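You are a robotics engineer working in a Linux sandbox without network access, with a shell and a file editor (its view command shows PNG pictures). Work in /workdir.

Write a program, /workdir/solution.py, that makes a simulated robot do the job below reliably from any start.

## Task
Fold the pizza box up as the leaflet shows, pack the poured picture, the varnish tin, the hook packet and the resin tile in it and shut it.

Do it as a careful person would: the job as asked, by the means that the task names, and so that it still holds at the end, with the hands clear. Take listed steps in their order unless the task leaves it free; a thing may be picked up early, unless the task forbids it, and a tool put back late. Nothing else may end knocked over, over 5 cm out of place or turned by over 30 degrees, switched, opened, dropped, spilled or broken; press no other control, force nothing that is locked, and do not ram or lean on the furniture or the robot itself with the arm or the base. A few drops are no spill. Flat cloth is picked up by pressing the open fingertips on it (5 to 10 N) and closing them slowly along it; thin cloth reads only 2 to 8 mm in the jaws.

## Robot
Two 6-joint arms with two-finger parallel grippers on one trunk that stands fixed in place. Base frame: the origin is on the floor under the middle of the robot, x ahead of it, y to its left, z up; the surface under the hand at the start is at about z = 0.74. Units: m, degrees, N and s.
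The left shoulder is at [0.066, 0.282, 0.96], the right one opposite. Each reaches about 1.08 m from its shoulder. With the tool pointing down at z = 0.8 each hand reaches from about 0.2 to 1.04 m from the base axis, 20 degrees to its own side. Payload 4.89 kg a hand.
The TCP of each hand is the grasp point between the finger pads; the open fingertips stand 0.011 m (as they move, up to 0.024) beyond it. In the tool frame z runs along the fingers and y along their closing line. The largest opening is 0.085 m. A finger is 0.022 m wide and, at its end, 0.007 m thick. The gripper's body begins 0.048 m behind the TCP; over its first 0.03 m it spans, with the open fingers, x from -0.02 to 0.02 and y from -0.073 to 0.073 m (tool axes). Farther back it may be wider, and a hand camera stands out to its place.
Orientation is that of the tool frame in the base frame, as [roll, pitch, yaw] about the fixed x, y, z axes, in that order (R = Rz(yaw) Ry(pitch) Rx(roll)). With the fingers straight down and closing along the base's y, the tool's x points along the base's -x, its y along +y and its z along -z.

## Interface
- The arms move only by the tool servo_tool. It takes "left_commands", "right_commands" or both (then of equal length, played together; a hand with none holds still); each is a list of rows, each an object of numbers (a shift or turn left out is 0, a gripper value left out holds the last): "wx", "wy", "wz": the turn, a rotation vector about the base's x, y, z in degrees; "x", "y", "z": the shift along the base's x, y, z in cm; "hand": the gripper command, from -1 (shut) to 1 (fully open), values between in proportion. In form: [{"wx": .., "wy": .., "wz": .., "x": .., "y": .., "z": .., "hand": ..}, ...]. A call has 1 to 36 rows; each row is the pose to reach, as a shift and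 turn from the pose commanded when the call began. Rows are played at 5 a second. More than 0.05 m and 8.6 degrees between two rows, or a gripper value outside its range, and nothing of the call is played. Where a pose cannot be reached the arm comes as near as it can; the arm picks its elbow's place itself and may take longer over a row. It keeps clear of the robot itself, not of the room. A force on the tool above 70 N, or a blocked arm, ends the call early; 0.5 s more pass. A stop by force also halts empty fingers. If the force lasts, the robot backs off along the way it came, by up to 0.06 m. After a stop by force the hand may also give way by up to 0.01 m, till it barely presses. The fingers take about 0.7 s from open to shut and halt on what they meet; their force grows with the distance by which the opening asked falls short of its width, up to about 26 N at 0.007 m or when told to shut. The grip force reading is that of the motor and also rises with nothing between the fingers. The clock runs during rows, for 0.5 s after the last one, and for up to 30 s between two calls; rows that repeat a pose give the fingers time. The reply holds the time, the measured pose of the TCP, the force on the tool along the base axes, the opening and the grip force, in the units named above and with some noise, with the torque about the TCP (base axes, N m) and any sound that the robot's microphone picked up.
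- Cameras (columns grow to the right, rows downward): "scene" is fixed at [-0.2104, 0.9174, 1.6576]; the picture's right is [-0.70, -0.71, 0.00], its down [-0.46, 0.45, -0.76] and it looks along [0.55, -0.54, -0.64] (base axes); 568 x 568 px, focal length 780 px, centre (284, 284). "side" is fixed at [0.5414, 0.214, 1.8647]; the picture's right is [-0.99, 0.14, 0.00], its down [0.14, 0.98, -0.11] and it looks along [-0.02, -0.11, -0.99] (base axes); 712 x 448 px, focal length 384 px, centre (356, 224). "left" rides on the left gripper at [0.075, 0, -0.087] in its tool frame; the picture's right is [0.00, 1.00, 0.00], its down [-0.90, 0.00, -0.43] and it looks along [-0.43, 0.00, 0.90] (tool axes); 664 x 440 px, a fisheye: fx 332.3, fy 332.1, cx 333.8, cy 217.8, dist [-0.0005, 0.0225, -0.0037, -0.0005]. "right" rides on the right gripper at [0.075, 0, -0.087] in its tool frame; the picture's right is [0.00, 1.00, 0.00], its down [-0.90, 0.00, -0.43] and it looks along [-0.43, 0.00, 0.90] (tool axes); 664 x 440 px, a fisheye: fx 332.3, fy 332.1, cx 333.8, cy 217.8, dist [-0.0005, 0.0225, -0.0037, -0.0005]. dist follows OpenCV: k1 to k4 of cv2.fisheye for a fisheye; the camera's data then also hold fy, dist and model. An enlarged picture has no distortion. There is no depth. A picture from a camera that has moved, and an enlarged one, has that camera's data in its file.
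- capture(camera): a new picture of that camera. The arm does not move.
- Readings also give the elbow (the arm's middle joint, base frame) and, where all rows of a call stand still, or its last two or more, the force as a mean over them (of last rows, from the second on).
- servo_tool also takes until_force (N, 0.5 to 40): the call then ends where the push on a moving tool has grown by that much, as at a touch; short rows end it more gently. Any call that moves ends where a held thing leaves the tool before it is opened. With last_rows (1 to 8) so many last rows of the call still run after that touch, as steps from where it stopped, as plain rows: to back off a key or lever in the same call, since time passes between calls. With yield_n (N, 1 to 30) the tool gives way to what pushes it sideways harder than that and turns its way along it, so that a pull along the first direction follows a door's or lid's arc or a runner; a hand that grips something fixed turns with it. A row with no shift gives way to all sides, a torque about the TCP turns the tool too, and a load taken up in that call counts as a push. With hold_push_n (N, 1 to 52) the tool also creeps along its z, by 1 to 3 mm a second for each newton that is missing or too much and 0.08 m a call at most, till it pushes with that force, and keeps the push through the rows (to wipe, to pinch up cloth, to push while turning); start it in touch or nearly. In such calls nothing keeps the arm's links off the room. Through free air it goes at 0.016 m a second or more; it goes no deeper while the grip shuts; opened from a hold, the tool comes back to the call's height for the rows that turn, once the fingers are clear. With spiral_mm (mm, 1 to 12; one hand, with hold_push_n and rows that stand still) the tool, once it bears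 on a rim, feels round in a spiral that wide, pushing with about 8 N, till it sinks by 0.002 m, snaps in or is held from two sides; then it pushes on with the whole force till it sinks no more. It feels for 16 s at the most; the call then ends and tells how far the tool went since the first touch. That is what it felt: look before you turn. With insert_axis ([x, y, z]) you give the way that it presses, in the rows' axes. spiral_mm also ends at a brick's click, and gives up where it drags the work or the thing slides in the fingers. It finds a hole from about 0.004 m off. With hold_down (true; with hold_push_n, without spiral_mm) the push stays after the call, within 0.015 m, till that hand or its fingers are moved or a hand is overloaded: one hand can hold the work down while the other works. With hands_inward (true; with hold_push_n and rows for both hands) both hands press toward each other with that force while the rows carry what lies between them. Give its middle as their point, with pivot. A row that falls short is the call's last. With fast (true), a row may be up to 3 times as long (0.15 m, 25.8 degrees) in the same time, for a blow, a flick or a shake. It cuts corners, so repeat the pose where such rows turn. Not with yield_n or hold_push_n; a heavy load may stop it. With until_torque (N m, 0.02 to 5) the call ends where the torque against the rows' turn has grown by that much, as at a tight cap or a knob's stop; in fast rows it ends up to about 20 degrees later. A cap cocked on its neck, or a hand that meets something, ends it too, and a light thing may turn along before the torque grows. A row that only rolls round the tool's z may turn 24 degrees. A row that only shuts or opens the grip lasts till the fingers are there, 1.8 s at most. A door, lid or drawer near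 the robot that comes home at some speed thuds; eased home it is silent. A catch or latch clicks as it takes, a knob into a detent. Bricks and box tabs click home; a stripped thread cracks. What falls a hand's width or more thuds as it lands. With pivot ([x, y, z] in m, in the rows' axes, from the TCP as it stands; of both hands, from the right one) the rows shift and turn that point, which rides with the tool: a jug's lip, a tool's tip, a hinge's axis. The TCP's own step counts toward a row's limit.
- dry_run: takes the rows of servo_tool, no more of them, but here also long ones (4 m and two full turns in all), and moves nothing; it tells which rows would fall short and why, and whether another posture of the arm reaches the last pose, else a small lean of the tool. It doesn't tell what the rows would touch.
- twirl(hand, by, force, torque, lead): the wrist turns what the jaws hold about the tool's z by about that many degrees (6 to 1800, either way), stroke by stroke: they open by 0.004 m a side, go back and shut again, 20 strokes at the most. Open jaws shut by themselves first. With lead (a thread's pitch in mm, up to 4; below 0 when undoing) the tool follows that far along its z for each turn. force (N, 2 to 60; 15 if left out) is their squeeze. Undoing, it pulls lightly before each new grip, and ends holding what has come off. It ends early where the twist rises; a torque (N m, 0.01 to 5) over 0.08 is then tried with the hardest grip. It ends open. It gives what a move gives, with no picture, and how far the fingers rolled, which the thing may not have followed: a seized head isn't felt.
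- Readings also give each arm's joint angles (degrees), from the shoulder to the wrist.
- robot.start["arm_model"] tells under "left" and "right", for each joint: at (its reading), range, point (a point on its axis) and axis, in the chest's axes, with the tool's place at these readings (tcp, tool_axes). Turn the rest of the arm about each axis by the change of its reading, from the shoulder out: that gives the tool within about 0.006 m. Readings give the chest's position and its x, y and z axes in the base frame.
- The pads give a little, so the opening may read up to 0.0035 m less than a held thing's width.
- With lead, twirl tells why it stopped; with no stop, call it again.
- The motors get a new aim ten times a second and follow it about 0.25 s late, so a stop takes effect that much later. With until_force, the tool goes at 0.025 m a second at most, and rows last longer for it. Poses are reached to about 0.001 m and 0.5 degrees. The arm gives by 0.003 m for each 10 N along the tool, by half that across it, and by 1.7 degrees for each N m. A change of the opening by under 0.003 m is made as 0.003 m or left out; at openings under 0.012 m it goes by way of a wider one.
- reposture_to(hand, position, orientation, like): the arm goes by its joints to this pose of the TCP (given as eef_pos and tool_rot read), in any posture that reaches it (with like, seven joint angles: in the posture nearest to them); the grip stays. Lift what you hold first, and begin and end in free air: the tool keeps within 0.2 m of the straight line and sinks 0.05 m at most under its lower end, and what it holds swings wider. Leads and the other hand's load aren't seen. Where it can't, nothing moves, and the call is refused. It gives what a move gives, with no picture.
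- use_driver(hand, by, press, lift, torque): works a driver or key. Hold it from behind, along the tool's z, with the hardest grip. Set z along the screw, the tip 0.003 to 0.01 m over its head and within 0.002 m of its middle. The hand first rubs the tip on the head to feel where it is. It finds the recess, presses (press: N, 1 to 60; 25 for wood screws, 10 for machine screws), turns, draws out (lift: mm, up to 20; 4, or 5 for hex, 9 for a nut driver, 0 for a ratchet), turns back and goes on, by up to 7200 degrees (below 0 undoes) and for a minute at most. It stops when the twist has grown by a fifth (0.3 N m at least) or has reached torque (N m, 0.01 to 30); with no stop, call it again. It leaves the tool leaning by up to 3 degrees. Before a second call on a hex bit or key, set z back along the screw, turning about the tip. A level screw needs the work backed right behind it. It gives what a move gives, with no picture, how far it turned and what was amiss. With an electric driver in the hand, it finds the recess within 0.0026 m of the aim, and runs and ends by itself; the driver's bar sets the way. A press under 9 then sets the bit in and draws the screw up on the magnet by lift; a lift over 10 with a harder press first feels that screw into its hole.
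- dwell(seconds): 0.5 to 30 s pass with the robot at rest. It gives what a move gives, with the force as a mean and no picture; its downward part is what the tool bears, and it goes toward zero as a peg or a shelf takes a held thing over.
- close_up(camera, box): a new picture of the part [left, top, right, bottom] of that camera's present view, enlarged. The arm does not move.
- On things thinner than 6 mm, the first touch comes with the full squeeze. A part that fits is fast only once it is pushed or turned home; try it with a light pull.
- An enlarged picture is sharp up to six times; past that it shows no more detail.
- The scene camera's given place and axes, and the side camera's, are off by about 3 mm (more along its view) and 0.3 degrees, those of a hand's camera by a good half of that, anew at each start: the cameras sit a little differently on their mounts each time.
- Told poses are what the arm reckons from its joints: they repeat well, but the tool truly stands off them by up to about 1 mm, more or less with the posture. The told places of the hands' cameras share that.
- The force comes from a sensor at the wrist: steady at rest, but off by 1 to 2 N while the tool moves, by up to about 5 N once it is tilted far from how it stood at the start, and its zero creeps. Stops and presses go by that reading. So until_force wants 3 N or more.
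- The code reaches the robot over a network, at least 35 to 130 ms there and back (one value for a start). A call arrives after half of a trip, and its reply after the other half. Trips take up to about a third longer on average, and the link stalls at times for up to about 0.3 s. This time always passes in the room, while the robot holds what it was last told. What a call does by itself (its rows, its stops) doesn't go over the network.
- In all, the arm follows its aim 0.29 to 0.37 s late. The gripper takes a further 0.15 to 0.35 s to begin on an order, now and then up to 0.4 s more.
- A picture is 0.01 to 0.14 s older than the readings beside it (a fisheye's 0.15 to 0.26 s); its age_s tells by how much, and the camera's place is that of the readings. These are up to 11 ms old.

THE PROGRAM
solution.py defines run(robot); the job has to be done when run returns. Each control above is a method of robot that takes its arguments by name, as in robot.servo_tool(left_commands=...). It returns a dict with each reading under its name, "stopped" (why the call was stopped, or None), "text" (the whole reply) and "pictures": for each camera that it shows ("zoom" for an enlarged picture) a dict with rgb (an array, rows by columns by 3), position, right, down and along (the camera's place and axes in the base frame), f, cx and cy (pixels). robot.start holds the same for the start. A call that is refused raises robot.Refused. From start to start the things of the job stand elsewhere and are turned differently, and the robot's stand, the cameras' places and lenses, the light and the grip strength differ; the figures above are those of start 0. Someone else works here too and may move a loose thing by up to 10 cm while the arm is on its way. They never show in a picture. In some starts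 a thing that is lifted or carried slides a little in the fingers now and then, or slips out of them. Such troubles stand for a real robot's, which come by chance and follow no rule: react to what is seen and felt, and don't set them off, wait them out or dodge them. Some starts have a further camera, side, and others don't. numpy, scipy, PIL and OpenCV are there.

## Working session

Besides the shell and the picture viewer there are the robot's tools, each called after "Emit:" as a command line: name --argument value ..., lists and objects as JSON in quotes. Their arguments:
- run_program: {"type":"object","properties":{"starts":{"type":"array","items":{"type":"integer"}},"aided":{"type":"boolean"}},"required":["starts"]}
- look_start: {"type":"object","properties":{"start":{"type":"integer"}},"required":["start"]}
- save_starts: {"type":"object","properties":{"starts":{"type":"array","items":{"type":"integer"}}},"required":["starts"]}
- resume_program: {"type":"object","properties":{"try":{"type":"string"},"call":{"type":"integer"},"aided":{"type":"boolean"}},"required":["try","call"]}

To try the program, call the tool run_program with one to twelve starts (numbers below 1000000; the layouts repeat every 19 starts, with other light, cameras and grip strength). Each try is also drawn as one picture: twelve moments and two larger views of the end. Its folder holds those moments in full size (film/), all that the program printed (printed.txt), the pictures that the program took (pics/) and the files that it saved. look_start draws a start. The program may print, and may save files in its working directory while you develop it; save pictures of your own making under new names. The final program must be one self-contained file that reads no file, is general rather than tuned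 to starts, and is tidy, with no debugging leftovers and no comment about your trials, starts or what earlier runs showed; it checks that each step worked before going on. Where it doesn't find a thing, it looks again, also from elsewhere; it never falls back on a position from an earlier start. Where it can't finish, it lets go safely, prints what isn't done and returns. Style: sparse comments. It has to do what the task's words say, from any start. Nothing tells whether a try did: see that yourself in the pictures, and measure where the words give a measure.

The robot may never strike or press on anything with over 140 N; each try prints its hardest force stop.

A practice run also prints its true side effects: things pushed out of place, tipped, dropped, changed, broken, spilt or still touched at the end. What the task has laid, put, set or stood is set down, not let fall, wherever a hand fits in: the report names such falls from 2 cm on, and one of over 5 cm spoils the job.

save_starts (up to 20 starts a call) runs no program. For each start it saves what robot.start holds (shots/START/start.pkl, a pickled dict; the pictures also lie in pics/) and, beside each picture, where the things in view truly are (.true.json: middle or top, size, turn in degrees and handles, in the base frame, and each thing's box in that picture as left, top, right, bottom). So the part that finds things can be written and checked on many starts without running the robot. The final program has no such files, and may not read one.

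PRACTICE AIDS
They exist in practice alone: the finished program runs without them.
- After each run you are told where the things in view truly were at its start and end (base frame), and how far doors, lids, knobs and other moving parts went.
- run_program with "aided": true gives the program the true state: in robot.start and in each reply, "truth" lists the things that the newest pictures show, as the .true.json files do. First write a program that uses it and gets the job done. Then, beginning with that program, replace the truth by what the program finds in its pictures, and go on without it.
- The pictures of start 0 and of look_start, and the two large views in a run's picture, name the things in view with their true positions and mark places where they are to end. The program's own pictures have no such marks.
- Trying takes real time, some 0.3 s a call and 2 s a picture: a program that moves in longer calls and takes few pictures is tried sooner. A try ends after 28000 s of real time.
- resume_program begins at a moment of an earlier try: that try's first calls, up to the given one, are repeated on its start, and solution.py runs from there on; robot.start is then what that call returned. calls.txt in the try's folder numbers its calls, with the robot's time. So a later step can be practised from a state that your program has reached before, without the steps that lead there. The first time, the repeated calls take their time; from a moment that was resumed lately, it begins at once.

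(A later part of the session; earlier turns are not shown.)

```bash
cd /workdir && cat src/bench.py
```

```text
# The job

CLEAR = 0.52
INSET = 0.071
# For a table edge this far ahead, the least and the most y of the base at which both arms reach all creases
REACH = ((0.38, 0.43, 0.48, 0.53, 0.58), (0.11, 0.065, -0.015, -0.015, 0.015), (0.12, 0.135, 0.135, 0.095, 0.035))
HULL = mirrored([(0.0853, -0.2), (0.139, -0.153), (0.139, 0.148), (0.126, 0.3055), (0.0695, 0.367)])
OUTLINES = {name: around(panel[3], 0.01)[:, 0] for name, panel in PANELS.items()}


class Bench(Arms):
    """What is known of the table, the box and the things, and the moves that all steps share.

    F is the hand at the front wall's end of the box, L the hand at the lid's end."""

    def __init__(self, robot):
        super().__init__(robot)
        self.table, self.edge, self.box = 0.74, np.inf, None
        self.angles, self.items, self.faces = {}, {}, dict.fromkeys(SIZES, 'top')
        self.mounts = {h: np.zeros(6) for h in HANDS}

    u = property(lambda self: self.box.u)
    v = property(lambda self: self.box.v)
    F = property(lambda self: 'left' if self.v[1] < 0 else 'right')
    L = property(lambda self: other(self.F))

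    def at(self, u, v, z=0.0):
        return self.box.at(u, v, z)

    def own(self, h):
        return -self.v if h == self.F else self.v

    def in_tray(self, p):
        return locked(self.angles) and np.abs(self.box.local(p)[:2]).max() < 0.095

    def adopt(self, box, angles):
        """Take a new state of the box over; what lies in it has gone along."""
        for name, (p, yaw) in self.items.items():
            if self.in_tray(p):
                self.items[name] = (box.at(*self.box.local(p)), yaw + box.yaw - self.box.yaw)
        self.box, self.angles = box, angles

    def card(self):
        """Points on the outlines of all panels."""
        if self.box is None:
            return np.zeros((0, 3))
        return np.concatenate([OUTLINES[name] @ R.T + o for name, (R, o) in placed(self.box, self.angles).items()])

    def walls(self):
        card = self.card()
        return card[card[:, 2] > self.table + 0.01]

    def height(self, a, b):
        """The top of the card near the line from a to b."""
        card, d = self.card(), (b - a)[:2]
        q = card[:, :2] - a[:2]
        t = np.clip(q @ d / max(d @ d, 1e-9), 0, 1)
        return card[np.linalg.norm(q - np.outer(t, d), axis=1) < 0.09, 2].max(initial=self.table)

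    def others(self, name, margin=0.0):
        return [footprint(n, *q, margin) for n, q in self.items.items() if n != name]

    def work_frame(self):
        side = side_of(self.F)
        low, high = (np.interp(self.edge, REACH[0], y) for y in REACH[1:])
        return Frame([self.edge + INSET, np.clip(self.box.o[1] * side, low, high) * side, self.table], -90 * side)

    def work_area(self):
        goal = self.work_frame()
        swept = [self.box.toward(goal, t).at(u * 1.15, v + np.sign(v) * 0.02) for t in np.linspace(0, 1, 5) for u, v in HULL]
        return [np.array(swept), np.array([goal.at(u, v) for u in (-0.14, 0.195) for v in (-0.24, 0.41)])]

    def free_spot(self, h, name):
        """The nearest place for a thing beside the work area."""
        p, yaw = self.items[name][0], 90 * (name == 'hooks')
        spots = [np.array([self.edge + x, y * side_of(h), self.table])
                 for x in np.arange(0.1, 0.33, 0.02) for y in np.arange(0.3, 0.56, 0.02)]
        for gap in (0.025, 0.005):
            taken = self.work_area() + self.others(name, gap)
            free = [q for q in spots if not any(overlap(footprint(name, q, yaw, 0.02), a) for a in taken)]
            if free:
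                return min(free, key=lambda q: np.linalg.norm(q - p))
        raise Snag('no free place')

    def way(self, h, pose, z):
        """Up, over and down, in front of the leaflet, with the camera swinging past the robot's side of the wrist."""
        R, points = self.R[h], np.array([self.p[h], self.p[h], pose[0], pose[0]])
        if np.linalg.norm((points[0] - points[3])[:2]) > 0.05 or angle_between(R, pose[1]) > 30:
            points[1:3, 0] = np.minimum(points[1:3, 0], self.edge + 0.28)
        top = max([self.table + z] + [self.height(a, b) + 0.05 for a, b in zip(points, points[1:])])
        points[:, 2] = np.maximum(points[:, 2], top)
        a, b, c, d = points
        turns = [wrap(heading(r[:, 0]) - inward(h, q)) for q, r in ((b, R), (c, pose[1]))]
        half = tool(R[:, 2] + pose[1][:, 2], level(inward(h, (b + c) / 2) + np.mean(turns)))
        return [(a,), (b,), ((b + c) / 2, half), (c, *pose[1:]), (d,), pose]

    def go(self, poses, z=0.12, rest=1, slack=0.004):
        self.move({h: self.way(h, pose, z) for h, pose in poses.items()}, rest=rest, slack=1)
        astray = {h: pose for h, pose in poses.items() if np.linalg.norm(self.pos(h) - pose[0]) > 0.0012}
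        if astray:
            self.sync(*astray)
            self.move(astray, rest=rest + 1, slack=slack)

    def rise(self, h, z=0.12, **options):
        if self.p[h][2] < self.table + z:
            self.move({h: (np.r_[self.p[h][:2], self.table + z],)}, **options)

    def release(self, h):
        """Lift a hand off what it presses on."""
        if self.pos(h)[2] < self.table + 0.11:
            self.sync(h)
            self.rise(h, rest=2, slack=1)
            self.sync(h)

    def back_off(self, *hands):
        for h in hands * 2:
            with suppress(Snag):
                self.sync(h)
                if self.width(h) > self.g[h] + 0.002:
                    self.grip(h, min(self.width(h) + 0.045, OPEN))
                self.release(h)

    def park(self, h):
        pose = tips(np.array([self.edge + 0.12, 0.4 * side_of(h), self.table + 0.25]), BACK, OPEN)
        if np.linalg.norm(self.p[h] - pose[0]) > 0.01:
            self.go({h: pose}, slack=0.05)

    def until(self, done, act, failure, tries=4):
        """Repeat an act, which is told how often it has been tried, till it has worked."""
        for attempt in range(tries):
            if done():
                return
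            try:
                act(attempt)
            except Snag:
                self.back_off(*HANDS)
        if not done():
            raise Failed(failure)

    # Looking

    def shots(self, *hands):
        poses = {h: (self.pos(h), self.ori(h), self.width(h)) for h in HANDS}
        shots = [Shot(h, self.robot.capture(camera=h)['pictures'][h], poses) for h in hands]
        for s in shots:
            s.mount(self.mounts[s.name])
        return shots

    def look(self, poses):
        self.go(poses, rest=2, slack=1)
        return self.shots(*HANDS)

    def overview(self, x, y=0.27, z=0.33):
        return self.look({h: tips(np.array([x, y * side_of(h), self.table + z]), BACK, OPEN) for h in HANDS})

    def track(self, shots, moved=None):
        """Update the box from pictures; moved gives the lowest, likeliest and highest angle of the panels just worked on."""
        moved = moved or {}
        guess = {**self.angles, **{name: a[1] for name, a in moved.items()}}
        swings = {name: a[::2] for name, a in moved.items()}
        fit = fit_box(shots, self.box, guess, swings)
        if clarity(shots, *fit) < CLEAR:
            yaws = self.box.yaw + np.arange(-45, 46, 3)
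            found = search_box(shots, self.box.o - 0.15, self.box.o + 0.15, self.table, guess, yaws)
            fit = fit_box(shots, found, guess, swings)
        if clarity(shots, *fit) < CLEAR:
            return False
        self.adopt(*fit)
        return True

    def confirm(self, shots, angles, swings, name, least=0.75):
        """Take these angles over if the pictures bear them out, above all at the named panel."""
        fit = fit_box(shots, self.box, {**self.angles, **angles}, swings)
        shown = agreement(shots, *fit, [name])
        if clarity(shots, *fit) < CLEAR or shown.sum() < least * max(len(shown), 30):
            return False
        self.adopt(*fit)
        return True

    def locate(self, shots, moved=None):
        """Track the box, looking again from higher up if need be."""
        others = [(0.1, 0.17, 0.22), (0.18, 0.24, 0.3)]
        while not self.track(shots, moved):
            if not others:
                raise Failed('the box cannot be made out')
            for h in HANDS:
                self.release(h)
            x, y, z = others.pop(0)
            shots = self.overview(self.edge + x, y, z)

    def above(self, h, v, z=0.13, cam=None):
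        return {h: tips(self.at(0, v, z), self.own(h) if cam is None else cam, OPEN)}

    def over_blank(self, turn=0):
        cam = rot(UP, turn) @ -self.u
        return self.look({h: tips(self.at(-0.015, v, 0.14), cam, OPEN) for h, v in ((self.F, -0.06), (self.L, 0.24))})

    def find(self, name, shots=None):
        """Search the whole table for a thing, and check a doubtful find from nearer by."""
        shots = shots or self.overview(self.edge + 0.1) + self.overview(self.edge + 0.27)
        taken = self.others(name, 0.015)
        for face in ('top',) * 3 + FACES[name]:
            p, yaw, score = search_item(shots, name, face, (self.edge, -0.63), (self.edge + 0.55, 0.63), self.table, taken)
            sure, h = score > 0.75, 'left' if p[1] > 0 else 'right'
            for cam in (BACK, level(90 * side_of(h))):
                if not sure:
                    q = np.array([min(p[0], self.edge + 0.24), p[1], self.table + 0.18])
                    self.go({h: (q, tool(p - q - UP * 0.15, cam), OPEN)}, z=0.18, rest=2, slack=1)
                    near = search_item(self.shots(h), name, face, p - 0.04, p + 0.04, self.table)
                    if near[2] > 0.6:
                        p, yaw, sure = *near[:2], True
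            if sure:
                self.items[name], self.faces[name] = (p, yaw), face
                return
            taken.append(footprint(name, p, yaw))
        raise Failed(f'the {NAMES[name]} cannot be found')

    def see_item(self, shots, name):
        """Update a thing that lies as before from close pictures."""
        face, (p, was) = self.faces[name], self.items[name]
        q, yaw, score = search_item(shots, name, face, p - 0.12, p + 0.12, p[2])
        q, yaw, shown = max((fit_item(shots, name, face, *start) for start in ((q, yaw), (p, was))), key=lambda fit: fit[2])
        seen = score > 0.55 and shown > 0.42 or shown > 0.8
        if seen:
            self.items[name] = (q, yaw)
        return seen

    def can_lie(self, name, p, yaw, z):
        """Whether a thing can lie level at this place and height: on a wall, on another thing or on the floor."""
        if distance(self.walls(), name, p, yaw) < -0.004:
            return z == WALL
        if z:
            return z < WALL and any(distance(p[None], n, *q) < 0 for n, q in self.items.items() if n != name)
        return not any(overlap(footprint(name, p, yaw, -0.003), a) for a in self.others(name) if a[0, 2] < self.table + 0.01)

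    def seek(self, h, name, again=True):
        """Make out from three sides how a thing has come to lie near its last place: flat or askew."""
        p, shots, found = self.items[name][0], [], []
        for dx, dy in ((0.0, -0.07), (0.06, 0), (0.0, 0.07)):
            q = np.array([min(p[0] + dx, self.edge + 0.28), p[1] + dy, 0])
            self.go({h: tips(q + UP * max(self.table + 0.14, self.height(q, q) + 0.04), BACK, OPEN)}, rest=2, slack=1)
            shots += self.shots(h)
        if np.linalg.norm(p - self.box.o) < 0.2:
            self.track(shots)
        for s in shots:
            s.panels = placed(self.box, self.angles)
        for n, (q, _) in self.items.items():
            if n != name and self.in_tray(q) and self.in_tray(p):
                self.see_item(shots, n)
        for face, z, taken in product(FACES[name], (0, 0.018, 0.035, WALL), ([], self.others(name, 0.005))):
            q, yaw, score = search_item(shots, name, face, p - 0.14, p + 0.14, self.table + max(z, CARD / 2), taken)
            q, yaw, shown = fit_item(shots, name, face, np.r_[q[:2], self.table + (z or CARD * self.in_tray(q))], yaw)
            merit = score + shown / 2
            flat = merit > 0.95 and shown > 0.42 and self.can_lie(name, q, yaw, z)
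            if flat or taken:
                found.append((merit, face if flat else 'askew', q, yaw))
        merit, face, q, yaw = max(found, key=lambda f: f[0])
        if merit < 0.5:
            return self.find(name)
        self.items[name], self.faces[name] = (q, yaw), face
        if again and np.linalg.norm((q - p)[:2]) > 0.11:
            self.seek(h, name, False)

    def survey(self):
        shots = []
        for x in (0.5, 0.62, 0.4):
            shots += self.overview(x)
            edge = find_edge(shots, self.table)
            if edge is not None:
                break
        else:
            raise Failed("the table's edge cannot be found")
        self.edge = edge
        for x, y, z in ((0.27, 0.27, 0.33), (0.15, 0.15, 0.3), (0.2, 0.35, 0.4)):
            shots += self.overview(edge + x, y, z)
            found = search_box(shots, (edge, -0.35), (edge + 0.4, 0.35), self.table, {}, range(0, 360, 3))
            box, _ = fit_box(shots, found, {}, {})
            if clarity(shots, box, {}) > 0.42:
                break
        else:
            raise Failed('the box cannot be found')
        self.box, self.items = box, {}
        for name in ('picture', 'hooks', 'tile', 'tin'):
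            self.find(name, shots)

    def calibrate(self):
        """Feel how high the table is, and learn from the flat blank how the cameras sit."""
        h, pose = self.F, lambda z: tips(self.at(0, 0, z), -self.u, 0.0)
        for _ in range(3):
            self.go({h: pose(0.025)})
            if self.move({h: pose(-0.025)}, step=0.003, until_force=5):
                self.table = self.box.o[2] = self.pos(h)[2] - tip_length(0) - CARD + 0.0005
                self.items = {name: (np.r_[p[:2], self.table], yaw) for name, (p, yaw) in self.items.items()}
            self.release(h)
            shots = self.over_blank(-80) + self.over_blank(0) + self.over_blank(80)
            self.box, _ = refine(shots, slide(shots, self.box, {}, PANELS), {}, [], self.mounts)
            if min(clarity(shots[:2], self.box, {}), clarity(shots[-2:], self.box, {})) > CLEAR:
                return
            self.survey()
        raise Failed('the blank cannot be measured')
```

```bash
cd /workdir && cat src/core.py; cat mk.sh; cat src/x.py src/inject.py
```

```text
"""Folds a pizza box, packs four things in it and shuts it.

The box and the things are found in the hand cameras' pictures, by fitting their outlines.
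One hand holds the box down while the other folds; each fold is looked at and repeated if it has sprung back.
Lengths are in metres, angles in degrees."""
import re
from contextlib import suppress
from itertools import product

import cv2
import numpy as np
from scipy.spatial.transform import Rotation as Rot

HANDS = ('left', 'right')
UP = np.array([0.0, 0.0, 1.0])
BACK = np.array([-1.0, 0.0, 0.0])
OPEN = 0.085
PAD = 0.0062
NAMES = {'picture': 'poured picture', 'tin': 'varnish tin', 'hooks': 'hook packet', 'tile': 'resin tile'}
SIZES = {'picture': (0.14, 0.05, 0.017), 'tin': (0.046, 0.046, 0.018),
         'hooks': (0.06, 0.04, 0.018), 'tile': (0.042, 0.042, 0.016)}


class Failed(Exception):
    """A step cannot be done."""


class Snag(Exception):
    """A move was stopped or fell short."""


# Geometry

def unit(v):
    v = np.asarray(v, float)
    return v / np.linalg.norm(v)


def cosd(a):
    return np.cos(np.radians(a))


def sind(a):
    return np.sin(np.radians(a))


def heading(d):
    return np.degrees(np.arctan2(d[1], d[0]))


def level(a):
    return np.array([cosd(a), sind(a), 0.0])


def wrap(a, period=360):
    return (a + period / 2) % period - period / 2


def rot(axis, deg):
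    return Rot.from_rotvec(unit(axis) * np.radians(deg)).as_matrix()


def angle_between(Ra, Rb):
    return np.degrees(Rot.from_matrix(Rb @ Ra.T).magnitude())


def rectangle(p, yaw, length, width):
    a, b = level(yaw) * length / 2, level(yaw + 90) * width / 2
    return np.array([p + a + b, p + a - b, p - a - b, p - a + b])


def shape(name, margin=0.0):
    a, b, _ = np.array(SIZES[name]) / 2 + margin
    return [tuple(level(t)[:2] * a) for t in range(0, 360, 10)] if name == 'tin' else [(a, b), (-a, b), (-a, -b), (a, -b)]


def footprint(name, p, yaw, margin=0.0):
    return p + np.array(shape(name, margin)) @ rot(UP, yaw).T[:2]


def distance(points, name, p, yaw):
    """How far the nearest of the points lies outside a thing's footprint."""
    q = np.abs((points - p) @ rot(UP, yaw)[:, :2])
    if name == 'tin':
        q = np.linalg.norm(q, axis=1, keepdims=True)
    return (q - np.array(SIZES[name][:2]) / 2).max(1).min(initial=1)


def overlap(a, b):
    return cv2.intersectConvexConvex(*(cv2.convexHull(np.float32(q[:, :2] * 1000)) for q in (a, b)))[0] > 0


class Frame:
    """The middle of the box's base, with v towards the lid and u away from the robot."""

    def __init__(self, o, yaw):
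        self.o, self.yaw = np.array(o, float), yaw
        self.v = level(yaw)
        self.u = level(yaw + 90) * np.copysign(1, level(yaw + 90)[0])

    def at(self, u, v, z=0.0):
        return self.o + self.u * u + self.v * v + UP * z

    def local(self, p):
        return (np.asarray(p) - self.o) @ np.column_stack([self.u, self.v, UP])

    def toward(self, other, t):
        return Frame(self.o + (other.o - self.o) * t, self.yaw + wrap(other.yaw - self.yaw) * t)


# Moving the hands. A pose is a position, the tool's axes and an opening.

def tool(z, x):
    """Tool axes with the fingers along z and the camera on the side of x."""
    z = unit(z)
    x = unit(np.asarray(x, float) - z * np.dot(x, z))
    return np.column_stack([x, np.cross(z, x), z])


def tip_length(g):
    return float(np.sqrt(0.05715**2 - (g / 2 - 0.0053)**2) - 0.0326)


def tips(point, cam, g, z=-UP):
    """Pose with the fingertips on both sides of point."""
    R = tool(z, cam)
    return point - R[:, 2] * tip_length(g), R, g


def pad(point, out, lean, cam, g):
    """Pose that puts the inner edge of the outer fingertip at point, leaning outward."""
    R = tool(-out * sind(lean) - UP * cosd(lean), cam)
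    side = np.sign(R[:, 1] @ (out * cosd(lean) - UP * sind(lean)))
    return point - R @ [0, side * g / 2, tip_length(g)], R, g


def side_of(h):
    return 1 if h == 'left' else -1


def other(h):
    return 'right' if h == 'left' else 'left'


def inward(h, p):
    """Heading of the camera at which the wrist is in the middle of its range."""
    d = p[:2] - [0.06, 0.42 * side_of(h)]
    return heading(d) + side_of(h) * np.degrees(np.arcsin(0.133 / max(np.linalg.norm(d), 0.15))) + 180


class Arms:
    """Keeps the commanded poses, so that moves can be given in the base frame."""

    def __init__(self, robot):
        self.robot, self.last, self.clicks = robot, robot.start, 0
        self.p, self.R, self.g = {}, {}, {h: min(self.width(h), OPEN) for h in HANDS}
        self.sync(*HANDS)

    def call(self, control, **arguments):
        self.last = getattr(self.robot, control)(**arguments)
        self.clicks += sum(line.count('click') for line in self.last['text'].split('\n') if line.startswith('heard'))
        return self.last

    def pos(self, h):
        return np.array(self.last[h + '_eef_pos'])

    def ori(self, h):
        return Rot.from_euler('xyz', self.last[h + '_tool_rot'], degrees=True).as_matrix()

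    def force(self, h):
        return np.array(self.last[h + '_force'])

    def width(self, h):
        return self.last[h + '_grip_width']

    def sync(self, *hands):
        for h in hands:
            self.p[h], self.R[h] = self.pos(h), self.ori(h)

    def row(self, h, p, R, g):
        values = np.r_[(p - self.p[h]) * 100, Rot.from_matrix(R @ self.R[h].T).as_rotvec(degrees=True)]
        row = dict(zip(('x', 'y', 'z', 'wx', 'wy', 'wz'), values.tolist()))
        return row if g is None else dict(row, hand=float(np.clip(2 * g / OPEN - 1, -1, 1)))

    def play(self, paths, carrying=False, slack=0.004, **options):
        """Play lists of poses, one for each hand and of one length. True if an expected touch ended them."""
        n, i = len(next(iter(paths.values()))), 0
        while i < n:
            j = min(i + 36, n)
            while j > i + 1 and any(angle_between(self.R[h], q[1]) > 170 for h in paths for q in paths[h][i:j]):
                j -= 1
            rows = {h + '_commands': [self.row(h, *q) for q in paths[h][i:j]] for h in paths}
            reply = self.call('servo_tool', **rows, **options)
            for h, path in paths.items():
                self.p[h], self.R[h] = path[j - 1][:2]
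                self.g[h] = next((q[2] for q in reversed(path[i:j]) if q[2] is not None), self.g[h])
            stop = reply['stopped']
            short = [h for h in paths if h + ' hand out of reach' in reply['text']]
            self.sync(*(paths if stop else short))
            if stop and 'as much as was asked' in stop:
                return True
            if stop and (carrying or 'left the tool' not in stop):
                raise Snag(stop)
            if stop:
                # Card that slides off a finger is reported as a loss: go on from there.
                j = i + int(np.clip(int(re.search(r'row (\d+)|$', stop).group(1) or 36), 1, j - i))
                self.move({h: path[min(j, n - 1)] for h, path in paths.items()}, slack=slack, **options)
            elif any(np.linalg.norm(self.p[h] - paths[h][j - 1][0]) > slack for h in short):
                raise Snag('out of reach')
            i = j
        return False

    def move(self, ways, step=0.04, turn=8.0, rest=0, **options):
        """For each hand a pose or a list of poses to pass through; what is None or left out stays."""
        ways = {h: w if isinstance(w, list) else [w] for h, w in ways.items()}
        paths, at = {h: [] for h in ways}, {h: (self.p[h], self.R[h], self.g[h]) for h in ways}
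        for k in range(max(len(w) for w in ways.values())):
            given = {h: (*w[min(k, len(w) - 1)], None, None, None)[:3] for h, w in ways.items()}
            to = {h: [old if new is None else new for old, new in zip(at[h], given[h])] for h in ways}
            n = max(max(np.linalg.norm(to[h][0] - at[h][0]) / step, angle_between(at[h][1], to[h][1]) / turn) for h in ways)
            n = max(1, int(np.ceil(n - 1e-6)))
            for h in ways:
                (p0, R0, g0), (p1, R1, g1) = at[h], to[h]
                w = Rot.from_matrix(R1 @ R0.T).as_rotvec()
                for t in np.arange(1, n + 1) / n:
                    g = None if given[h][2] is None else g0 + (g1 - g0) * t
                    paths[h].append((p0 + (p1 - p0) * t, Rot.from_rotvec(w * t).as_matrix() @ R0, g))
            at = to
        return self.play({h: path + path[-1:] * rest for h, path in paths.items()}, **options)

    def grip(self, h, g):
        self.play({h: [(self.p[h], self.R[h], g)]})

    def wait(self, seconds):
        self.call('dwell', seconds=seconds)
#!/bin/bash
cd /workdir; cat src/core.py src/see.py src/bench.py src/job.py "$@" > solution.py; python3 -m py_compile solution.py
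TIMES, RNG, SPREAD, LEAN = 1, np.random.default_rng(2), (-0.015, 0.035), 0


def run(robot):
    global LEAN
    self = resumed(robot, 0.479, [[0.00134, 5e-05, 5e-05, 0.00239, -0.00099, 0.00114], [-0.00083, 0.00183, 0.001, -0.00199, 0.00305, -0.0013]])
    self.angles.update(STANDING)
    self.angles.update({'back': 31, 'lid': 2, 'flap': 56, ('wing', 1): 95, ('wing', -1): 95, ('ear', 1, 1): 85, ('ear', -1, 1): 85})
    try:
        for name in SIZES:
            for k, LEAN in enumerate((0, 0) if name == 'hooks' else (0,)):
                DROPS.clear()
                try:
                    if k:
                        self.until(lambda: not self.in_tray(self.items[name][0]), lambda _: self.transfer(name, self.put_aside), 'not out')
                    self.stow(name, False)
                    t = TRUTH.get(NAMES[name])
                    log('!!PACKED', name, t and (fmt(self.box.local(t['centre']), 1000), t['tilt']))
                except Failed as e:
                    log('!!FAILED', e)
                    break
        for name in SIZES:
            DROPS[name] = 9
        for name in SIZES:
            self.view_tray()
            if not self.see_item(self.shots(self.F), name):
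                self.seek(self.F, name)
            self.stow(name, True)
        self.shut()
        log('!!SHUT', self.is_shut())
    except Failed as e:
        log('!!FAILED', e)
    except Exception:
        log('!!' + traceback.format_exc())


_carry, DROPS = Handling.carry, {}


def dev_carry(self, h, route):
    f = sys._getframe(1)
    name = f.f_locals.get('name')
    if f.f_code.co_name != 'put_in' or DROPS.get(name, 0) >= TIMES:
        return _carry(self, h, route)
    a, cam0 = route[-2] if len(route) > 1 else (self.p[h], self.R[h][:, 0])
    b, cam1 = route[-1]
    ts = np.linspace(0, 1, 50)
    k = np.argmin([abs(np.abs(self.box.local(a + (b - a) * t)[:2]).max() - 0.092) for t in ts])
    d = unit((b - a) * [1, 1, 0])
    if self.in_tray(a):
        a = b - level(RNG.uniform(0, 360)) * 0.03
        q, cam = a, level(heading(cam1) + RNG.uniform(-40, 40))
    else:
        q = a + (b - a) * ts[k] + d * RNG.uniform(*SPREAD)
        cam = level(heading(cam0) + wrap(heading(cam1) - heading(cam0)) * ts[k])
    _carry(self, h, route[:-1] + [(q, cam)])
    if LEAN:
        R = rot(self.R[h][:, 0], LEAN * (1 if self.R[h][1, 1] * side_of(h) > 0 else -1)) @ self.R[h]
        if R[1, 2] * side_of(h) > 0:
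            R = rot(self.R[h][:, 0], -LEAN * (1 if self.R[h][1, 1] * side_of(h) > 0 else -1)) @ self.R[h]
        self.move({h: [(self.p[h] + UP * 0.04,), (self.p[h] + UP * 0.04, R)]}, slack=1)
    DROPS[name] = DROPS.get(name, 0) + 1
    log('DROP', name, LEAN, fmt(self.box.local(q)[:2], 1000))
    self.grip(h, OPEN)
    self.move({h: (self.p[h] + d * 0.04 + UP * 0.02 * bool(LEAN),)}, slack=1)
    raise Snag('injected')


Handling.carry = dev_carry
```

```bash
cd /workdir && cat src/see.py
```

```text
# The box: the card's thickness, the height of the walls, and how far the creases lie from the middle of the base

CARD, WALL = 0.003, 0.0511
SIDE, EAR, END, LID, FLAP = 0.0915, 0.0932, 0.0965, 0.1446, 0.3277
ENDS = (-1, 1)


def mirrored(half):
    return list(half) + [(-u, v) for u, v in reversed(half)]


def blank():
    """The panels lying flat, by name: parent, a point of the crease, the way out from it, outline."""
    panels = {'base': (None, (0, 0), (0, 1), mirrored([(SIDE, -END), (SIDE, END)]))}
    tabs = [(0.0883, -0.1513), (0.0853, -0.197), (0.068, -0.197), (0.065, -0.2), (0.035, -0.2), (0.032, -0.197)]
    for name, parent, half in (('front', 'base', [(0.092, -END), (0.092, -LID)]),
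                               ('top', 'front', [(0.0883, -LID), (0.0883, -0.1513)]), ('inner', 'top', tabs),
                               ('back', 'base', [(0.091, END), (0.091, LID)]),
                               ('lid', 'back', [(0.087, LID), (0.087, FLAP)]),
                               ('flap', 'lid', [(0.081, FLAP), (0.0695, 0.367)])):
        panels[name] = (parent, (0, half[0][1]), (0, np.sign(half[0][1])), mirrored(half))
    wing = [(0.087, 0.151), (0.094, 0.1525), (0.102, 0.158), (0.112, 0.168), (0.12, 0.18),
            (0.126, 0.194), (0.126, 0.3055), (0.087, 0.3205)]
    for s in ENDS:
        turned = lambda outline: [(s * u, v) for u, v in outline]
        panels['side', s] = ('base', (s * SIDE, 0), (s, 0), turned([(SIDE, -EAR), (0.139, -EAR), (0.139, EAR), (SIDE, EAR)]))
        for e, corner, end in ((-1, -0.134, -0.153), (1, 0.13, 0.148)):
            ear = [(0.094, e * EAR), (0.094, end), (0.1265, end), (0.137, corner), (0.137, e * EAR)]
            panels['ear', s, e] = (('side', s), (0, e * EAR), (0, e), turned(ear))
        panels['wing', s] = ('lid', (s * 0.087, 0), (s, 0), turned(wing))
    return panels


PANELS = blank()


def along(a, b, gap=0.005):
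    """Points on the line from a to b, its direction and the normal to its right, for each point."""
    a, b = np.array(a, float), np.array(b, float)
    n = max(1, int(np.linalg.norm(b - a) / gap))
    t = unit(b - a)
    return [((*(a + (b - a) * (i + 0.5) / n), 0), (*t, 0), (t[1], -t[0], 0)) for i in range(n)]


def around(outline, gap=0.005):
    """The same for a closed outline, with the normals pointing outward."""
    outline = list(outline)
    if cv2.contourArea(np.float32(outline), True) < 0:
        outline.reverse()
    return np.array([q for a, b in zip(outline, outline[1:] + outline[:1]) for q in along(a, b, gap)])


def cut_edges(name):
    q = around(PANELS[name][3])
    for child, (parent, point, way, _) in PANELS.items():
        if name in (child, parent):
            q = q[np.abs((q[:, 0, :2] - point) @ way) > 0.001]
    return q


CUTS = {name: cut_edges(name) for name in PANELS}
BOUNDS = {name: around(cv2.convexHull(np.float32(p[3]))[:, 0], 1) for name, p in PANELS.items()}
SLOTS = np.concatenate([around([(s * 0.032, -0.092), (s * 0.068, -0.092), (s * 0.068, -0.088), (s * 0.032, -0.088)], 0.0025)
                        for s in ENDS])
CREST = np.array(along((-0.08, -0.1431), (0.08, -0.1431)) + along((0.08, -0.1528), (-0.08, -0.1528)))
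COVER = around(mirrored([(0.088, 0.1436), (0.088, 0.3287)]))


def placed(box, angles):
    """Axes and origin of each panel's middle plane in the base frame."""
    out = {None: (np.column_stack([box.u, box.v, UP]), box.at(0, 0, CARD / 2))}
    for name, (parent, point, way, _) in PANELS.items():
        (R, o), a = out[parent], angles.get(name, 0)
        d, point = np.array([*way, 0.0]), np.array([*point, 0.0])
        turn = np.eye(3) + (cosd(a) - 1) * (np.outer(d, d) + np.outer(UP, UP)) + sind(a) * (np.outer(UP, d) - np.outer(d, UP))
        out[name] = (R @ turn, o + R @ (point - turn @ point))
    del out[None]
    return out


def locked(angles):
    return angles.get('inner') == 90


# Seeing the box

def hull(p, R, g, own):
    """Balls that cover a gripper: their middles and radii."""
    y = g / 2
    finger = ((y + 0.004, tip_length(g) - 0.006, 0.014), (y + 0.008, -0.005, 0.017), (y + 0.016, -0.025, 0.02),
              (0.6 * y + 0.026, -0.045, 0.022), (0.3 * y + 0.01, -0.05, 0.02), (0.04, -0.07, 0.024))
    balls = [(0, s * b, c, r) for s in ENDS for b, c, r in finger] + [(0, 0, -0.095, 0.04)]
    if not own:
        balls += [(0.075, 0, -0.09, 0.04), (-0.04, 0, -0.09, 0.03)] + [(0, 0, -z, 0.055) for z in (0.13, 0.18, 0.23, 0.28)]
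    balls = np.array(balls)
    return p + balls[:, :3] @ R.T, balls[:, 3]


class Shot:
    """A picture with its camera and the grippers that may be in its way."""

    def __init__(self, name, cam, hands):
        self.name, self.told, self.rgb, self.panels = name, cam, cam['rgb'], {}
        self.mount(np.zeros(6))
        self.balls = [hull(*pose, h == name) for h, pose in hands.items()]
        rgb = self.rgb.astype(np.float32)
        self.light = cv2.GaussianBlur(np.log(rgb @ np.float32([0, 0.3, 0.7]) + 12), (0, 0), 0.8)
        self.colour = cv2.GaussianBlur(np.log(rgb + 20), (0, 0), 0.8)
        hue = self.colour[..., ::2] - self.colour[..., 1:2]
        self.exposed = (1.02 - cv2.GaussianBlur(np.float32(rgb[..., 1] > 246), (0, 0), 12))**2
        self.hue = hue - np.median(hue[rgb[..., 1] > np.median(rgb[..., 1]) * 0.8], 0)

    def mount(self, error):
        """Correct the camera's place by a shift and a turn in its own axes."""
        axes = np.column_stack([self.told[k] for k in ('right', 'down', 'along')])
        self.eye = np.asarray(self.told['position']) + axes @ error[:3]
        self.axes = axes @ Rot.from_rotvec(error[3:]).as_matrix()

    def project(self, P):
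        cam = self.told
        x, y, z = np.moveaxis((P - self.eye) @ self.axes, -1, 0)
        if cam.get('model') == 'fisheye':
            r = np.maximum(np.hypot(x, y), 1e-9)
            t = np.arctan2(r, z)
            s = np.where(t < 1.2, t * np.polyval(list(cam['dist'])[::-1] + [1], t * t) / r, 1e4)
        else:
            s = 1 / np.maximum(z, 1e-4)
        return np.stack([cam['cx'] - 0.5 + cam['f'] * x * s, cam['cy'] - 0.5 + cam.get('fy', cam['f']) * y * s], -1)

    def sees(self, P):
        q, (h, w) = self.project(P), self.rgb.shape[:2]
        ok = (q > 4).all(-1) & (q[..., 0] < w - 5) & (q[..., 1] < h - 5)
        ray = P - self.eye
        far = np.linalg.norm(ray, axis=-1)
        ray = ray / far[..., None]
        if self.told.get('model') == 'fisheye':
            ok &= ray @ self.axes[:, 2] > 0.47
        for middles, radii in self.balls:
            for c, r in zip(middles - self.eye, radii):
                t = ray @ c
                ok &= (c @ c - t * t > r * r) | (t < 0) | (t > far + r)
        return ok & ~hidden(self.eye, P.reshape(-1, 3), self.panels).reshape(ok.shape)

    def sample(self, image, q):
        q = q.astype(np.float32)
        return cv2.remap(image, q[..., 0], q[..., 1], cv2.INTER_LINEAR, borderMode=cv2.BORDER_REPLICATE)

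    def across(self, P, T, D):
        """Where edges lie in the picture, and their normals there, turned towards D."""
        q = self.project(P)
        t = self.project(P + T * 1e-4) - q
        n = t[:, ::-1] * [1, -1] / np.maximum(np.linalg.norm(t, axis=1, keepdims=True), 1e-9)
        return q, n * np.sign(((self.project(P + D * 1e-4) - q) * n).sum(1, keepdims=True) + 1e-12)

    def contrast(self, q, n, signed, reach, colour=False):
        """The fall of light across each edge, in steps of half a pixel out to reach on both sides."""
        steps = np.arange(-reach - 0.5, reach + 0.6, 0.5)[:, None]
        line = q[:, None] + n[:, None] * steps
        beside = n[:, None, ::-1] * [1, -1]
        image = self.colour if colour else self.light
        profile = np.mean([self.sample(image, line + beside * k) for k in (-3, -1.5, 0, 1.5, 3)], 0)
        fall = profile[:, :-2] - profile[:, 2:]
        if colour:
            return np.linalg.norm(fall, axis=-1)
        return np.where(signed[:, None], np.maximum(fall, 0), np.abs(fall))


def strength(contrast):
    return contrast**2 / (contrast**2 + 0.03**2)


def hidden(eye, P, places):
    """Which points lie behind a panel."""
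    out = np.zeros(len(P), bool)
    for name, (R, o) in places.items():
        e, q = (eye - o) @ R, (P - o) @ R
        behind = q[:, 2] * np.sign(e[2]) < -CARD / 2 - 0.0008
        hit = e[:2] + (q[:, :2] - e[:2]) * (e[2] / np.where(behind, e[2] - q[:, 2], 1))[:, None]
        rim = BOUNDS[name]
        out |= behind & (hit @ rim[:, 2, :2].T < (rim[:, 0] * rim[:, 2]).sum(1) + 0.002).all(1)
    return out


class Edges:
    """The box's edges that a picture should show, kept in their panels' own axes."""

    def __init__(self, shot, box, angles, names=PANELS):
        places, parts = placed(box, angles), []
        for name in names:
            R, o = places[name]
            eye = (shot.eye - o) @ R
            face = UP * np.sign(eye[2]) * CARD / 2
            p, t, m = CUTS[name].transpose(1, 0, 2)
            view = np.cross(eye - p, t)
            rim = (((eye - p) * m).sum(1) > 0.3 * np.linalg.norm(view, axis=1))
            dark = np.where(rim[:, None], -face * 1000, m)
            parts += [(name, p + face, t, dark, rim | (R[2, 2] > 0.95)), (name, (p - face)[rim], t[rim], -dark[rim], True)]
            if name == 'base' and not locked(angles):
                parts.append((name, SLOTS[:, 0] + face, SLOTS[:, 1], -SLOTS[:, 2], True))
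            if name == 'top' and locked(angles):
                parts.append((name, CREST[:, 0] + face, CREST[:, 1], -CREST[:, 2], False))
            if name == 'lid' and eye[2] < 0 and angles.get('lid', 0) > 30:
                parts.append((name, COVER[:, 0] + face / 2, COVER[:, 1], COVER[:, 2], True))
        self.shot, self.names = shot, list(PANELS)
        self.panel = np.concatenate([np.full(len(q[1]), self.names.index(q[0])) for q in parts])
        self.local = np.concatenate([np.stack(q[1:4], 1) for q in parts])
        self.signed = np.concatenate([np.broadcast_to(q[4], len(q[1])) for q in parts])
        P, T, _ = self.world(places)
        ray = (P - shot.eye) / np.linalg.norm(P - shot.eye, axis=1, keepdims=True)
        keep = shot.sees(P) & ~hidden(shot.eye, P, places) & (np.abs((ray * T).sum(1)) < 0.9)
        self.panel, self.local, self.signed = self.panel[keep], self.local[keep], self.signed[keep]
        self.q, self.n = shot.across(*self.world(places))

    def world(self, places):
        R, o = (np.array([places[name][k] for name in self.names])[self.panel] for k in (0, 1))
        P, T, D = np.einsum('nij,nkj->kni', R, self.local)
        return P + o, T, D

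    def shift(self, places):
        return ((self.shot.project(self.world(places)[0]) - self.q) * self.n).sum(1)

    def contrast(self, reach):
        if not len(self.q):
            return np.zeros((0, int(4 * reach + 1)))
        return self.shot.contrast(self.q, self.n, self.signed, reach)


def peaks(contrast):
    """Offset in pixels and weight of the best edge on each profile."""
    i = np.clip(contrast.argmax(1), 1, contrast.shape[1] - 2)
    a, b, c = (contrast[np.arange(len(i)), i + k] for k in (-1, 0, 1))
    fine = np.clip((a - c) / np.minimum(2 * (a - 2 * b + c), -1e-9), -1, 1)
    return (i + fine - contrast.shape[1] // 2) / 2, strength(b) * (b >= np.maximum(a, c))


def solve(J, offset, weight, x, spread):
    """A robust step that explains the offsets, with x held near zero by its spread."""
    step = np.zeros(len(x))
    for scale in (3, 1.5, 1, 1):
        w = 0.2 * weight / (1 + ((offset - J @ step) / scale)**2)**2
        step = np.linalg.solve(J.T @ (J * w[:, None]) + np.diag(spread**-2.0), J.T @ (w * offset) - x / spread**2)
    return step


def nudged(box, x):
    return Frame(box.o + [x[0], x[1], 0], box.yaw + x[2])


def agreement(shots, box, angles, names=PANELS):
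    """How clearly each expected edge shows."""
    return np.concatenate([strength(Edges(s, box, angles, names).contrast(1).max(1)) for s in shots])


def clarity(shots, box, angles):
    """How well the edges along the box and those across it both agree with the pictures."""
    edges = [Edges(s, box, angles) for s in shots]
    shown = np.concatenate([strength(e.contrast(1).max(1)) for e in edges])
    lengthwise = np.concatenate([np.abs(e.world(placed(box, angles))[1] @ box.v) > 0.7 for e in edges])
    return min(shown[k].sum() / max(k.sum(), 30) for k in (lengthwise, ~lengthwise))


def slide(shots, box, angles, names):
    """The best place for the box within a finger's width or so."""
    grid = np.mgrid[-0.015:0.015:21j, -0.015:0.015:21j, -5:5:15j].reshape(3, -1).T
    score = -20 * (grid**2 @ [1e3, 1e3, 0.004])
    for s in shots:
        edges = Edges(s, box, angles, names)
        if len(edges.q):
            J = np.array([edges.shift(placed(nudged(box, d), angles)) / d.max() for d in np.diag([1e-3, 1e-3, 0.1])])
            table = cv2.dilate(strength(edges.contrast(45)), np.ones((1, 5)))
            table[:, [0, -1]] = 0
            score += table[np.arange(len(table)), np.clip(np.rint(grid @ J * 2) + 90, 0, 180).astype(int)].sum(1)
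    return nudged(box, grid[score.argmax()])


def borne(name):
    """A panel and all that hang on it."""
    return [name] + [n for child, p in PANELS.items() if p[0] == name for n in borne(child)]


def swing(shots, box, angles, name, low, high):
    """The angle at which a panel's edges show best."""
    tried = np.arange(low, high + 0.1, 1 if name in ('front', 'back', 'lid') else 2)
    return tried[np.argmax([(agreement(shots, box, {**angles, name: a}, borne(name)) - 0.4).sum() for a in tried])]


def refine(shots, box, angles, loose, mounts=None):
    """Fit the box's place and the loose angles; given mounts, fill in the hand cameras' errors too."""
    spread = np.array([0.02, 0.02, 5] + [3] * len(loose) + ([0.0012, 0.0012, 0.003] + [0.0025] * 3) * 2 * (mounts is not None))

    def state(x):
        if mounts is not None:
            mounts.update(zip(HANDS, x[-12:].reshape(2, 6)))
            for s in shots:
                s.mount(mounts[s.name])
        return nudged(box, x), {**angles, **{n: angles.get(n, 0) + d for n, d in zip(loose, x[3:])}}
    x = np.zeros(len(spread))
    for reach in (8, 5) * (mounts is not None) + (5, 3.5, 2.5, 2):
        now = state(x)
        edges = [Edges(s, *now) for s in shots]
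        offset, weight = peaks(np.concatenate([e.contrast(reach) for e in edges]))
        J = []
        for d in np.diag(spread * 0.01):
            places = placed(*state(x + d))
            J.append(np.concatenate([e.shift(places) for e in edges]) / d.max())
        x += solve(np.array(J).T, offset, weight, x, spread)
    return state(x)


class Plan:
    """The pictures laid out on a level plane, as a map with x down its rows."""

    def __init__(self, shots, low, high, border, z, cell):
        x, y = np.mgrid[low[0] - border:high[0] + border:cell, low[1] - border:high[1] + border:cell]
        self.points, self.cell = np.stack([x, y, np.full_like(x, z)], -1), cell
        self.inside = np.uint8((x > low[0]) & (x < high[0]) & (y > low[1]) & (y < high[1]))
        self.views = []
        for s in shots:
            seen = cv2.erode(np.float32(s.sees(self.points[::3, ::3])), np.ones((2, 2)))
            q = s.project(self.points)
            detail = np.float32(s.told['f'] / 330 / np.linalg.norm(self.points - s.eye, axis=-1))
            self.views.append((s, q, cv2.resize(seen, x.shape[::-1]) * s.sample(s.exposed, q) * detail**3))

    def mean(self, read):
        total = sum(seen for _, _, seen in self.views) + 1e-3
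        return sum(read(s, q) * (seen / total)[..., None] for s, q, seen in self.views)

    def edges(self, colour=False):
        """The direction in which the light falls, and the same without its sign."""
        def read(s, q):
            image = np.atleast_3d(cv2.GaussianBlur(s.sample(s.colour if colour else s.light, q), (0, 0), 0.7))
            g = -(np.gradient(image, axis=0) + 1j * np.gradient(image, axis=1))
            square = (g * g).sum(-1)
            g = g[..., 0] / np.sqrt(np.abs(square) + 0.03**2)
            square = square / (np.abs(square) + (0.06 if colour else 0.03)**2)
            return np.float32(np.stack([g.real, g.imag, square.real, square.imag], -1))
        return cv2.GaussianBlur(self.mean(read), (0, 0), 0.8)

    def match(self, field, points, values):
        """For every cell, the summed product of the values with the field at the points' offsets."""
        cells = np.rint(points / self.cell).astype(int)
        r = np.abs(cells).max(0)
        stamp = np.zeros((*(2 * r + 1), field.shape[2]), np.float32)
        np.add.at(stamp, tuple((cells + r).T), values)
        return cv2.matchTemplate(cv2.copyMakeBorder(field, r[0], r[0], r[1], r[1], cv2.BORDER_CONSTANT), stamp, cv2.TM_CCORR)


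def edge_values(normals, signed):
    n = normals[:, 0] + 1j * normals[:, 1]
    n /= np.abs(n)
    return np.column_stack([n.real * signed, n.imag * signed, (n * n).real * ~signed, (n * n).imag * ~signed])


def search_box(shots, low, high, table, angles, yaws):
    """The likeliest place of the box, from its level edges on the table and at the height of its walls."""
    levels = [(z, Plan(shots, low, high, 0.39, table + z, 0.003)) for z in (CARD, 0.048)]
    fields = [plan.edges() for _, plan in levels]
    best = (-np.inf, None)
    for yaw in yaws:
        parts = []
        for name, (R, o) in placed(Frame([0, 0, 0], yaw), angles).items():
            q = {'base': SLOTS * [[1], [1], [-1]], 'top': CREST}.get(name, CUTS[name])
            if len(q) and (name != 'base' or not locked(angles)) and (name != 'top' or locked(angles)):
                P, T, M = (q @ R.T).transpose(1, 0, 2)
                flat = R[2, 2] > 0.95 and name != 'top'
                values = edge_values(M if flat else np.cross(T, UP) + 1e-9, np.full(len(q), flat))
                parts.append(np.column_stack([P + o, values])[np.abs(T[:, 2]) < 0.2])
        parts, score = np.concatenate(parts), 0
        for (z, plan), field in zip(levels, fields):
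            on = parts[np.abs(parts[:, 2] - z) < 0.005]
            if len(on):
                score = score + plan.match(field, on[:, :2], on[:, 3:])
        score = score * plan.inside
        if score.max() > best[0]:
            best = (score.max(), Frame([*plan.points.reshape(-1, 3)[score.argmax(), :2], table], yaw))
    return best[1]


def fit_box(shots, box, angles, swings):
    """Place and angles of the box near an estimate; swings gives a range for each panel that has been moved."""
    moved = {n for name in swings for n in borne(name)}
    box, angles = slide(shots, box, angles, [n for n in PANELS if n not in moved]), dict(angles)
    for name, (low, high) in swings.items():
        angles[name] = swing(shots, box, angles, name, low, high)
    fast = ('front', 'top', 'inner', ('side', -1), ('side', 1)) if locked(angles) else ()
    return refine(shots, box, angles, [n for n in angles if n not in fast])


# Seeing the things

ROUNDING = {'picture': 0.0013, 'tin': 0.0025, 'metal': 0.0008, 'hooks': 0.0003, 'tile': 0.0015}
FACES = {'picture': ('top',), 'tin': ('top', 'bottom'), 'hooks': ('top', 'bottom'), 'tile': ('top',)}


def finish(name, face):
    return 'metal' if (name, face) == ('tin', 'bottom') else name


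def ramp(x, low, high):
    return np.clip((x - low) / (high - low), 0, 1)


def tint(name, hue):
    """How well a hue (red and blue, each against green) suits a thing."""
    red, blue = hue[..., :1], hue[..., 1:]
    orange = ramp(red, 0.03, 0.12) * ramp(-blue, 0.15, 0.35)
    return {'picture': 1.5 * ramp(red, 0.03, 0.12) * ramp(blue - 0.6 * red, 0.02, 0.12) + 0.6 * orange,
            'tile': orange,
            'hooks': ramp(-red, 0.1, 0.25) * ramp(-blue, -0.35, -0.2),
            'tin': ramp(-blue, 0.05, 0.25) * ramp(-red, -0.12, -0.04),
            'metal': 0 * red,
            'tape': ramp(red, 0.1, 0.25) * ramp(blue, 0.05, 0.15)}[name]


def find_edge(shots, table):
    """How far ahead the table's front edge lies, by the pink tape along it."""
    plan = Plan(shots, (0.25, -0.55), (0.75, 0.55), 0, table, 0.002)
    tape = plan.mean(lambda s, q: tint('tape', s.sample(s.hue, q)))[..., 0].mean(1)
    i = tape.argmax()
    return plan.points[i + np.argmax(tape[i:] < tape[i] / 2), 0, 0] - 0.013 if tape[i] > 0.25 else None


def search_item(shots, name, face, low, high, floor, taken=()):
    """The likeliest place, heading and score of a thing that lies with this face up, outside the taken areas."""
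    length, width, height = SIZES[name]
    plan, looks = Plan(shots, low, high, 0.08, floor + height, 0.002), finish(name, face)
    tinted = np.max([tint(looks, s.sample(s.hue, q)) * (seen[..., None] > 0) for s, q, seen in plan.views], 0)
    field = np.dstack([plan.edges(True)[..., 2:], np.float32(tinted)])
    for area in taken:
        cv2.fillConvexPoly(plan.inside, cv2.convexHull(np.int32((area - plan.points[0, 0])[:, :2] / plan.cell)[:, ::-1]), 0)
    rim, ring = around(shape(name, -ROUNDING[looks]), 0.002), around(shape(name, 0.012), 0.002)[:, 0]
    inner = np.concatenate([around(shape(name, -d * min(width, 0.04)), 0.003)[:, 0] for d in (0.1, 0.225, 0.375)])
    halved = (name, face) == ('hooks', 'top')
    paint = 2 * np.sign(inner[:, 1]) if halved else np.ones(len(inner))
    period = 360 if halved else 180 if length > width else 1 if name == 'tin' else 90
    best = (-np.inf,)
    for yaw in range(0, period, 3 if name == 'picture' else 6):
        R = rot(UP, yaw).T
        values = np.zeros((len(rim) + len(inner) + len(ring), 3))
        values[:len(rim), :2] = edge_values(rim[:, 2] @ R, np.zeros(len(rim), bool))[:, 2:] / len(rim)
        values[len(rim):, 2] = np.r_[paint * 0.4 / len(inner), np.full(len(ring), -0.4 / len(ring))]
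        score = plan.match(field, (np.concatenate([rim[:, 0], inner, ring]) @ R)[:, :2], values) * plan.inside
        if score.max() > best[0]:
            best = (score.max(), np.r_[plan.points.reshape(-1, 3)[score.argmax(), :2], floor], yaw)
    return best[1], best[2], best[0]


def fit_item(shots, name, face, p, yaw):
    """Place and heading of a thing from the rim of its upper face, and how much of that rim shows."""
    rim = around(shape(name, -ROUNDING[finish(name, face)]), 0.003)
    spread, x = np.array([0.01, 0.01, 0.01 if name == 'tin' else 10]), np.zeros(3)

    def world(x):
        P, T, M = (rim @ rot(UP, yaw + x[2]).T).transpose(1, 0, 2)
        return np.array([P + p + [x[0], x[1], SIZES[name][2]], T, M])

    def measure(shot, reach):
        keep = shot.sees(world(x)[0])
        if keep.sum() < 12:
            return np.zeros((0, 5))
        q, n = shot.across(*world(x)[:, keep])
        J = [((shot.project(world(x + d)[0, keep]) - q) * n).sum(1) / d.max() for d in np.diag(spread * 0.01)]
        return np.column_stack([*peaks(shot.contrast(q, n, None, reach, True)), *J])
    for reach in (7, 4, 2.5, 2):
        offset, weight, *J = np.concatenate([measure(s, reach) for s in shots]).T
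        x += solve(np.array(J).T, offset, weight, x, spread)
    return p + [x[0], x[1], 0], yaw + x[2], (weight * (np.abs(offset) < 1.5)).sum() / max(len(weight), 0.7 * len(rim))
```

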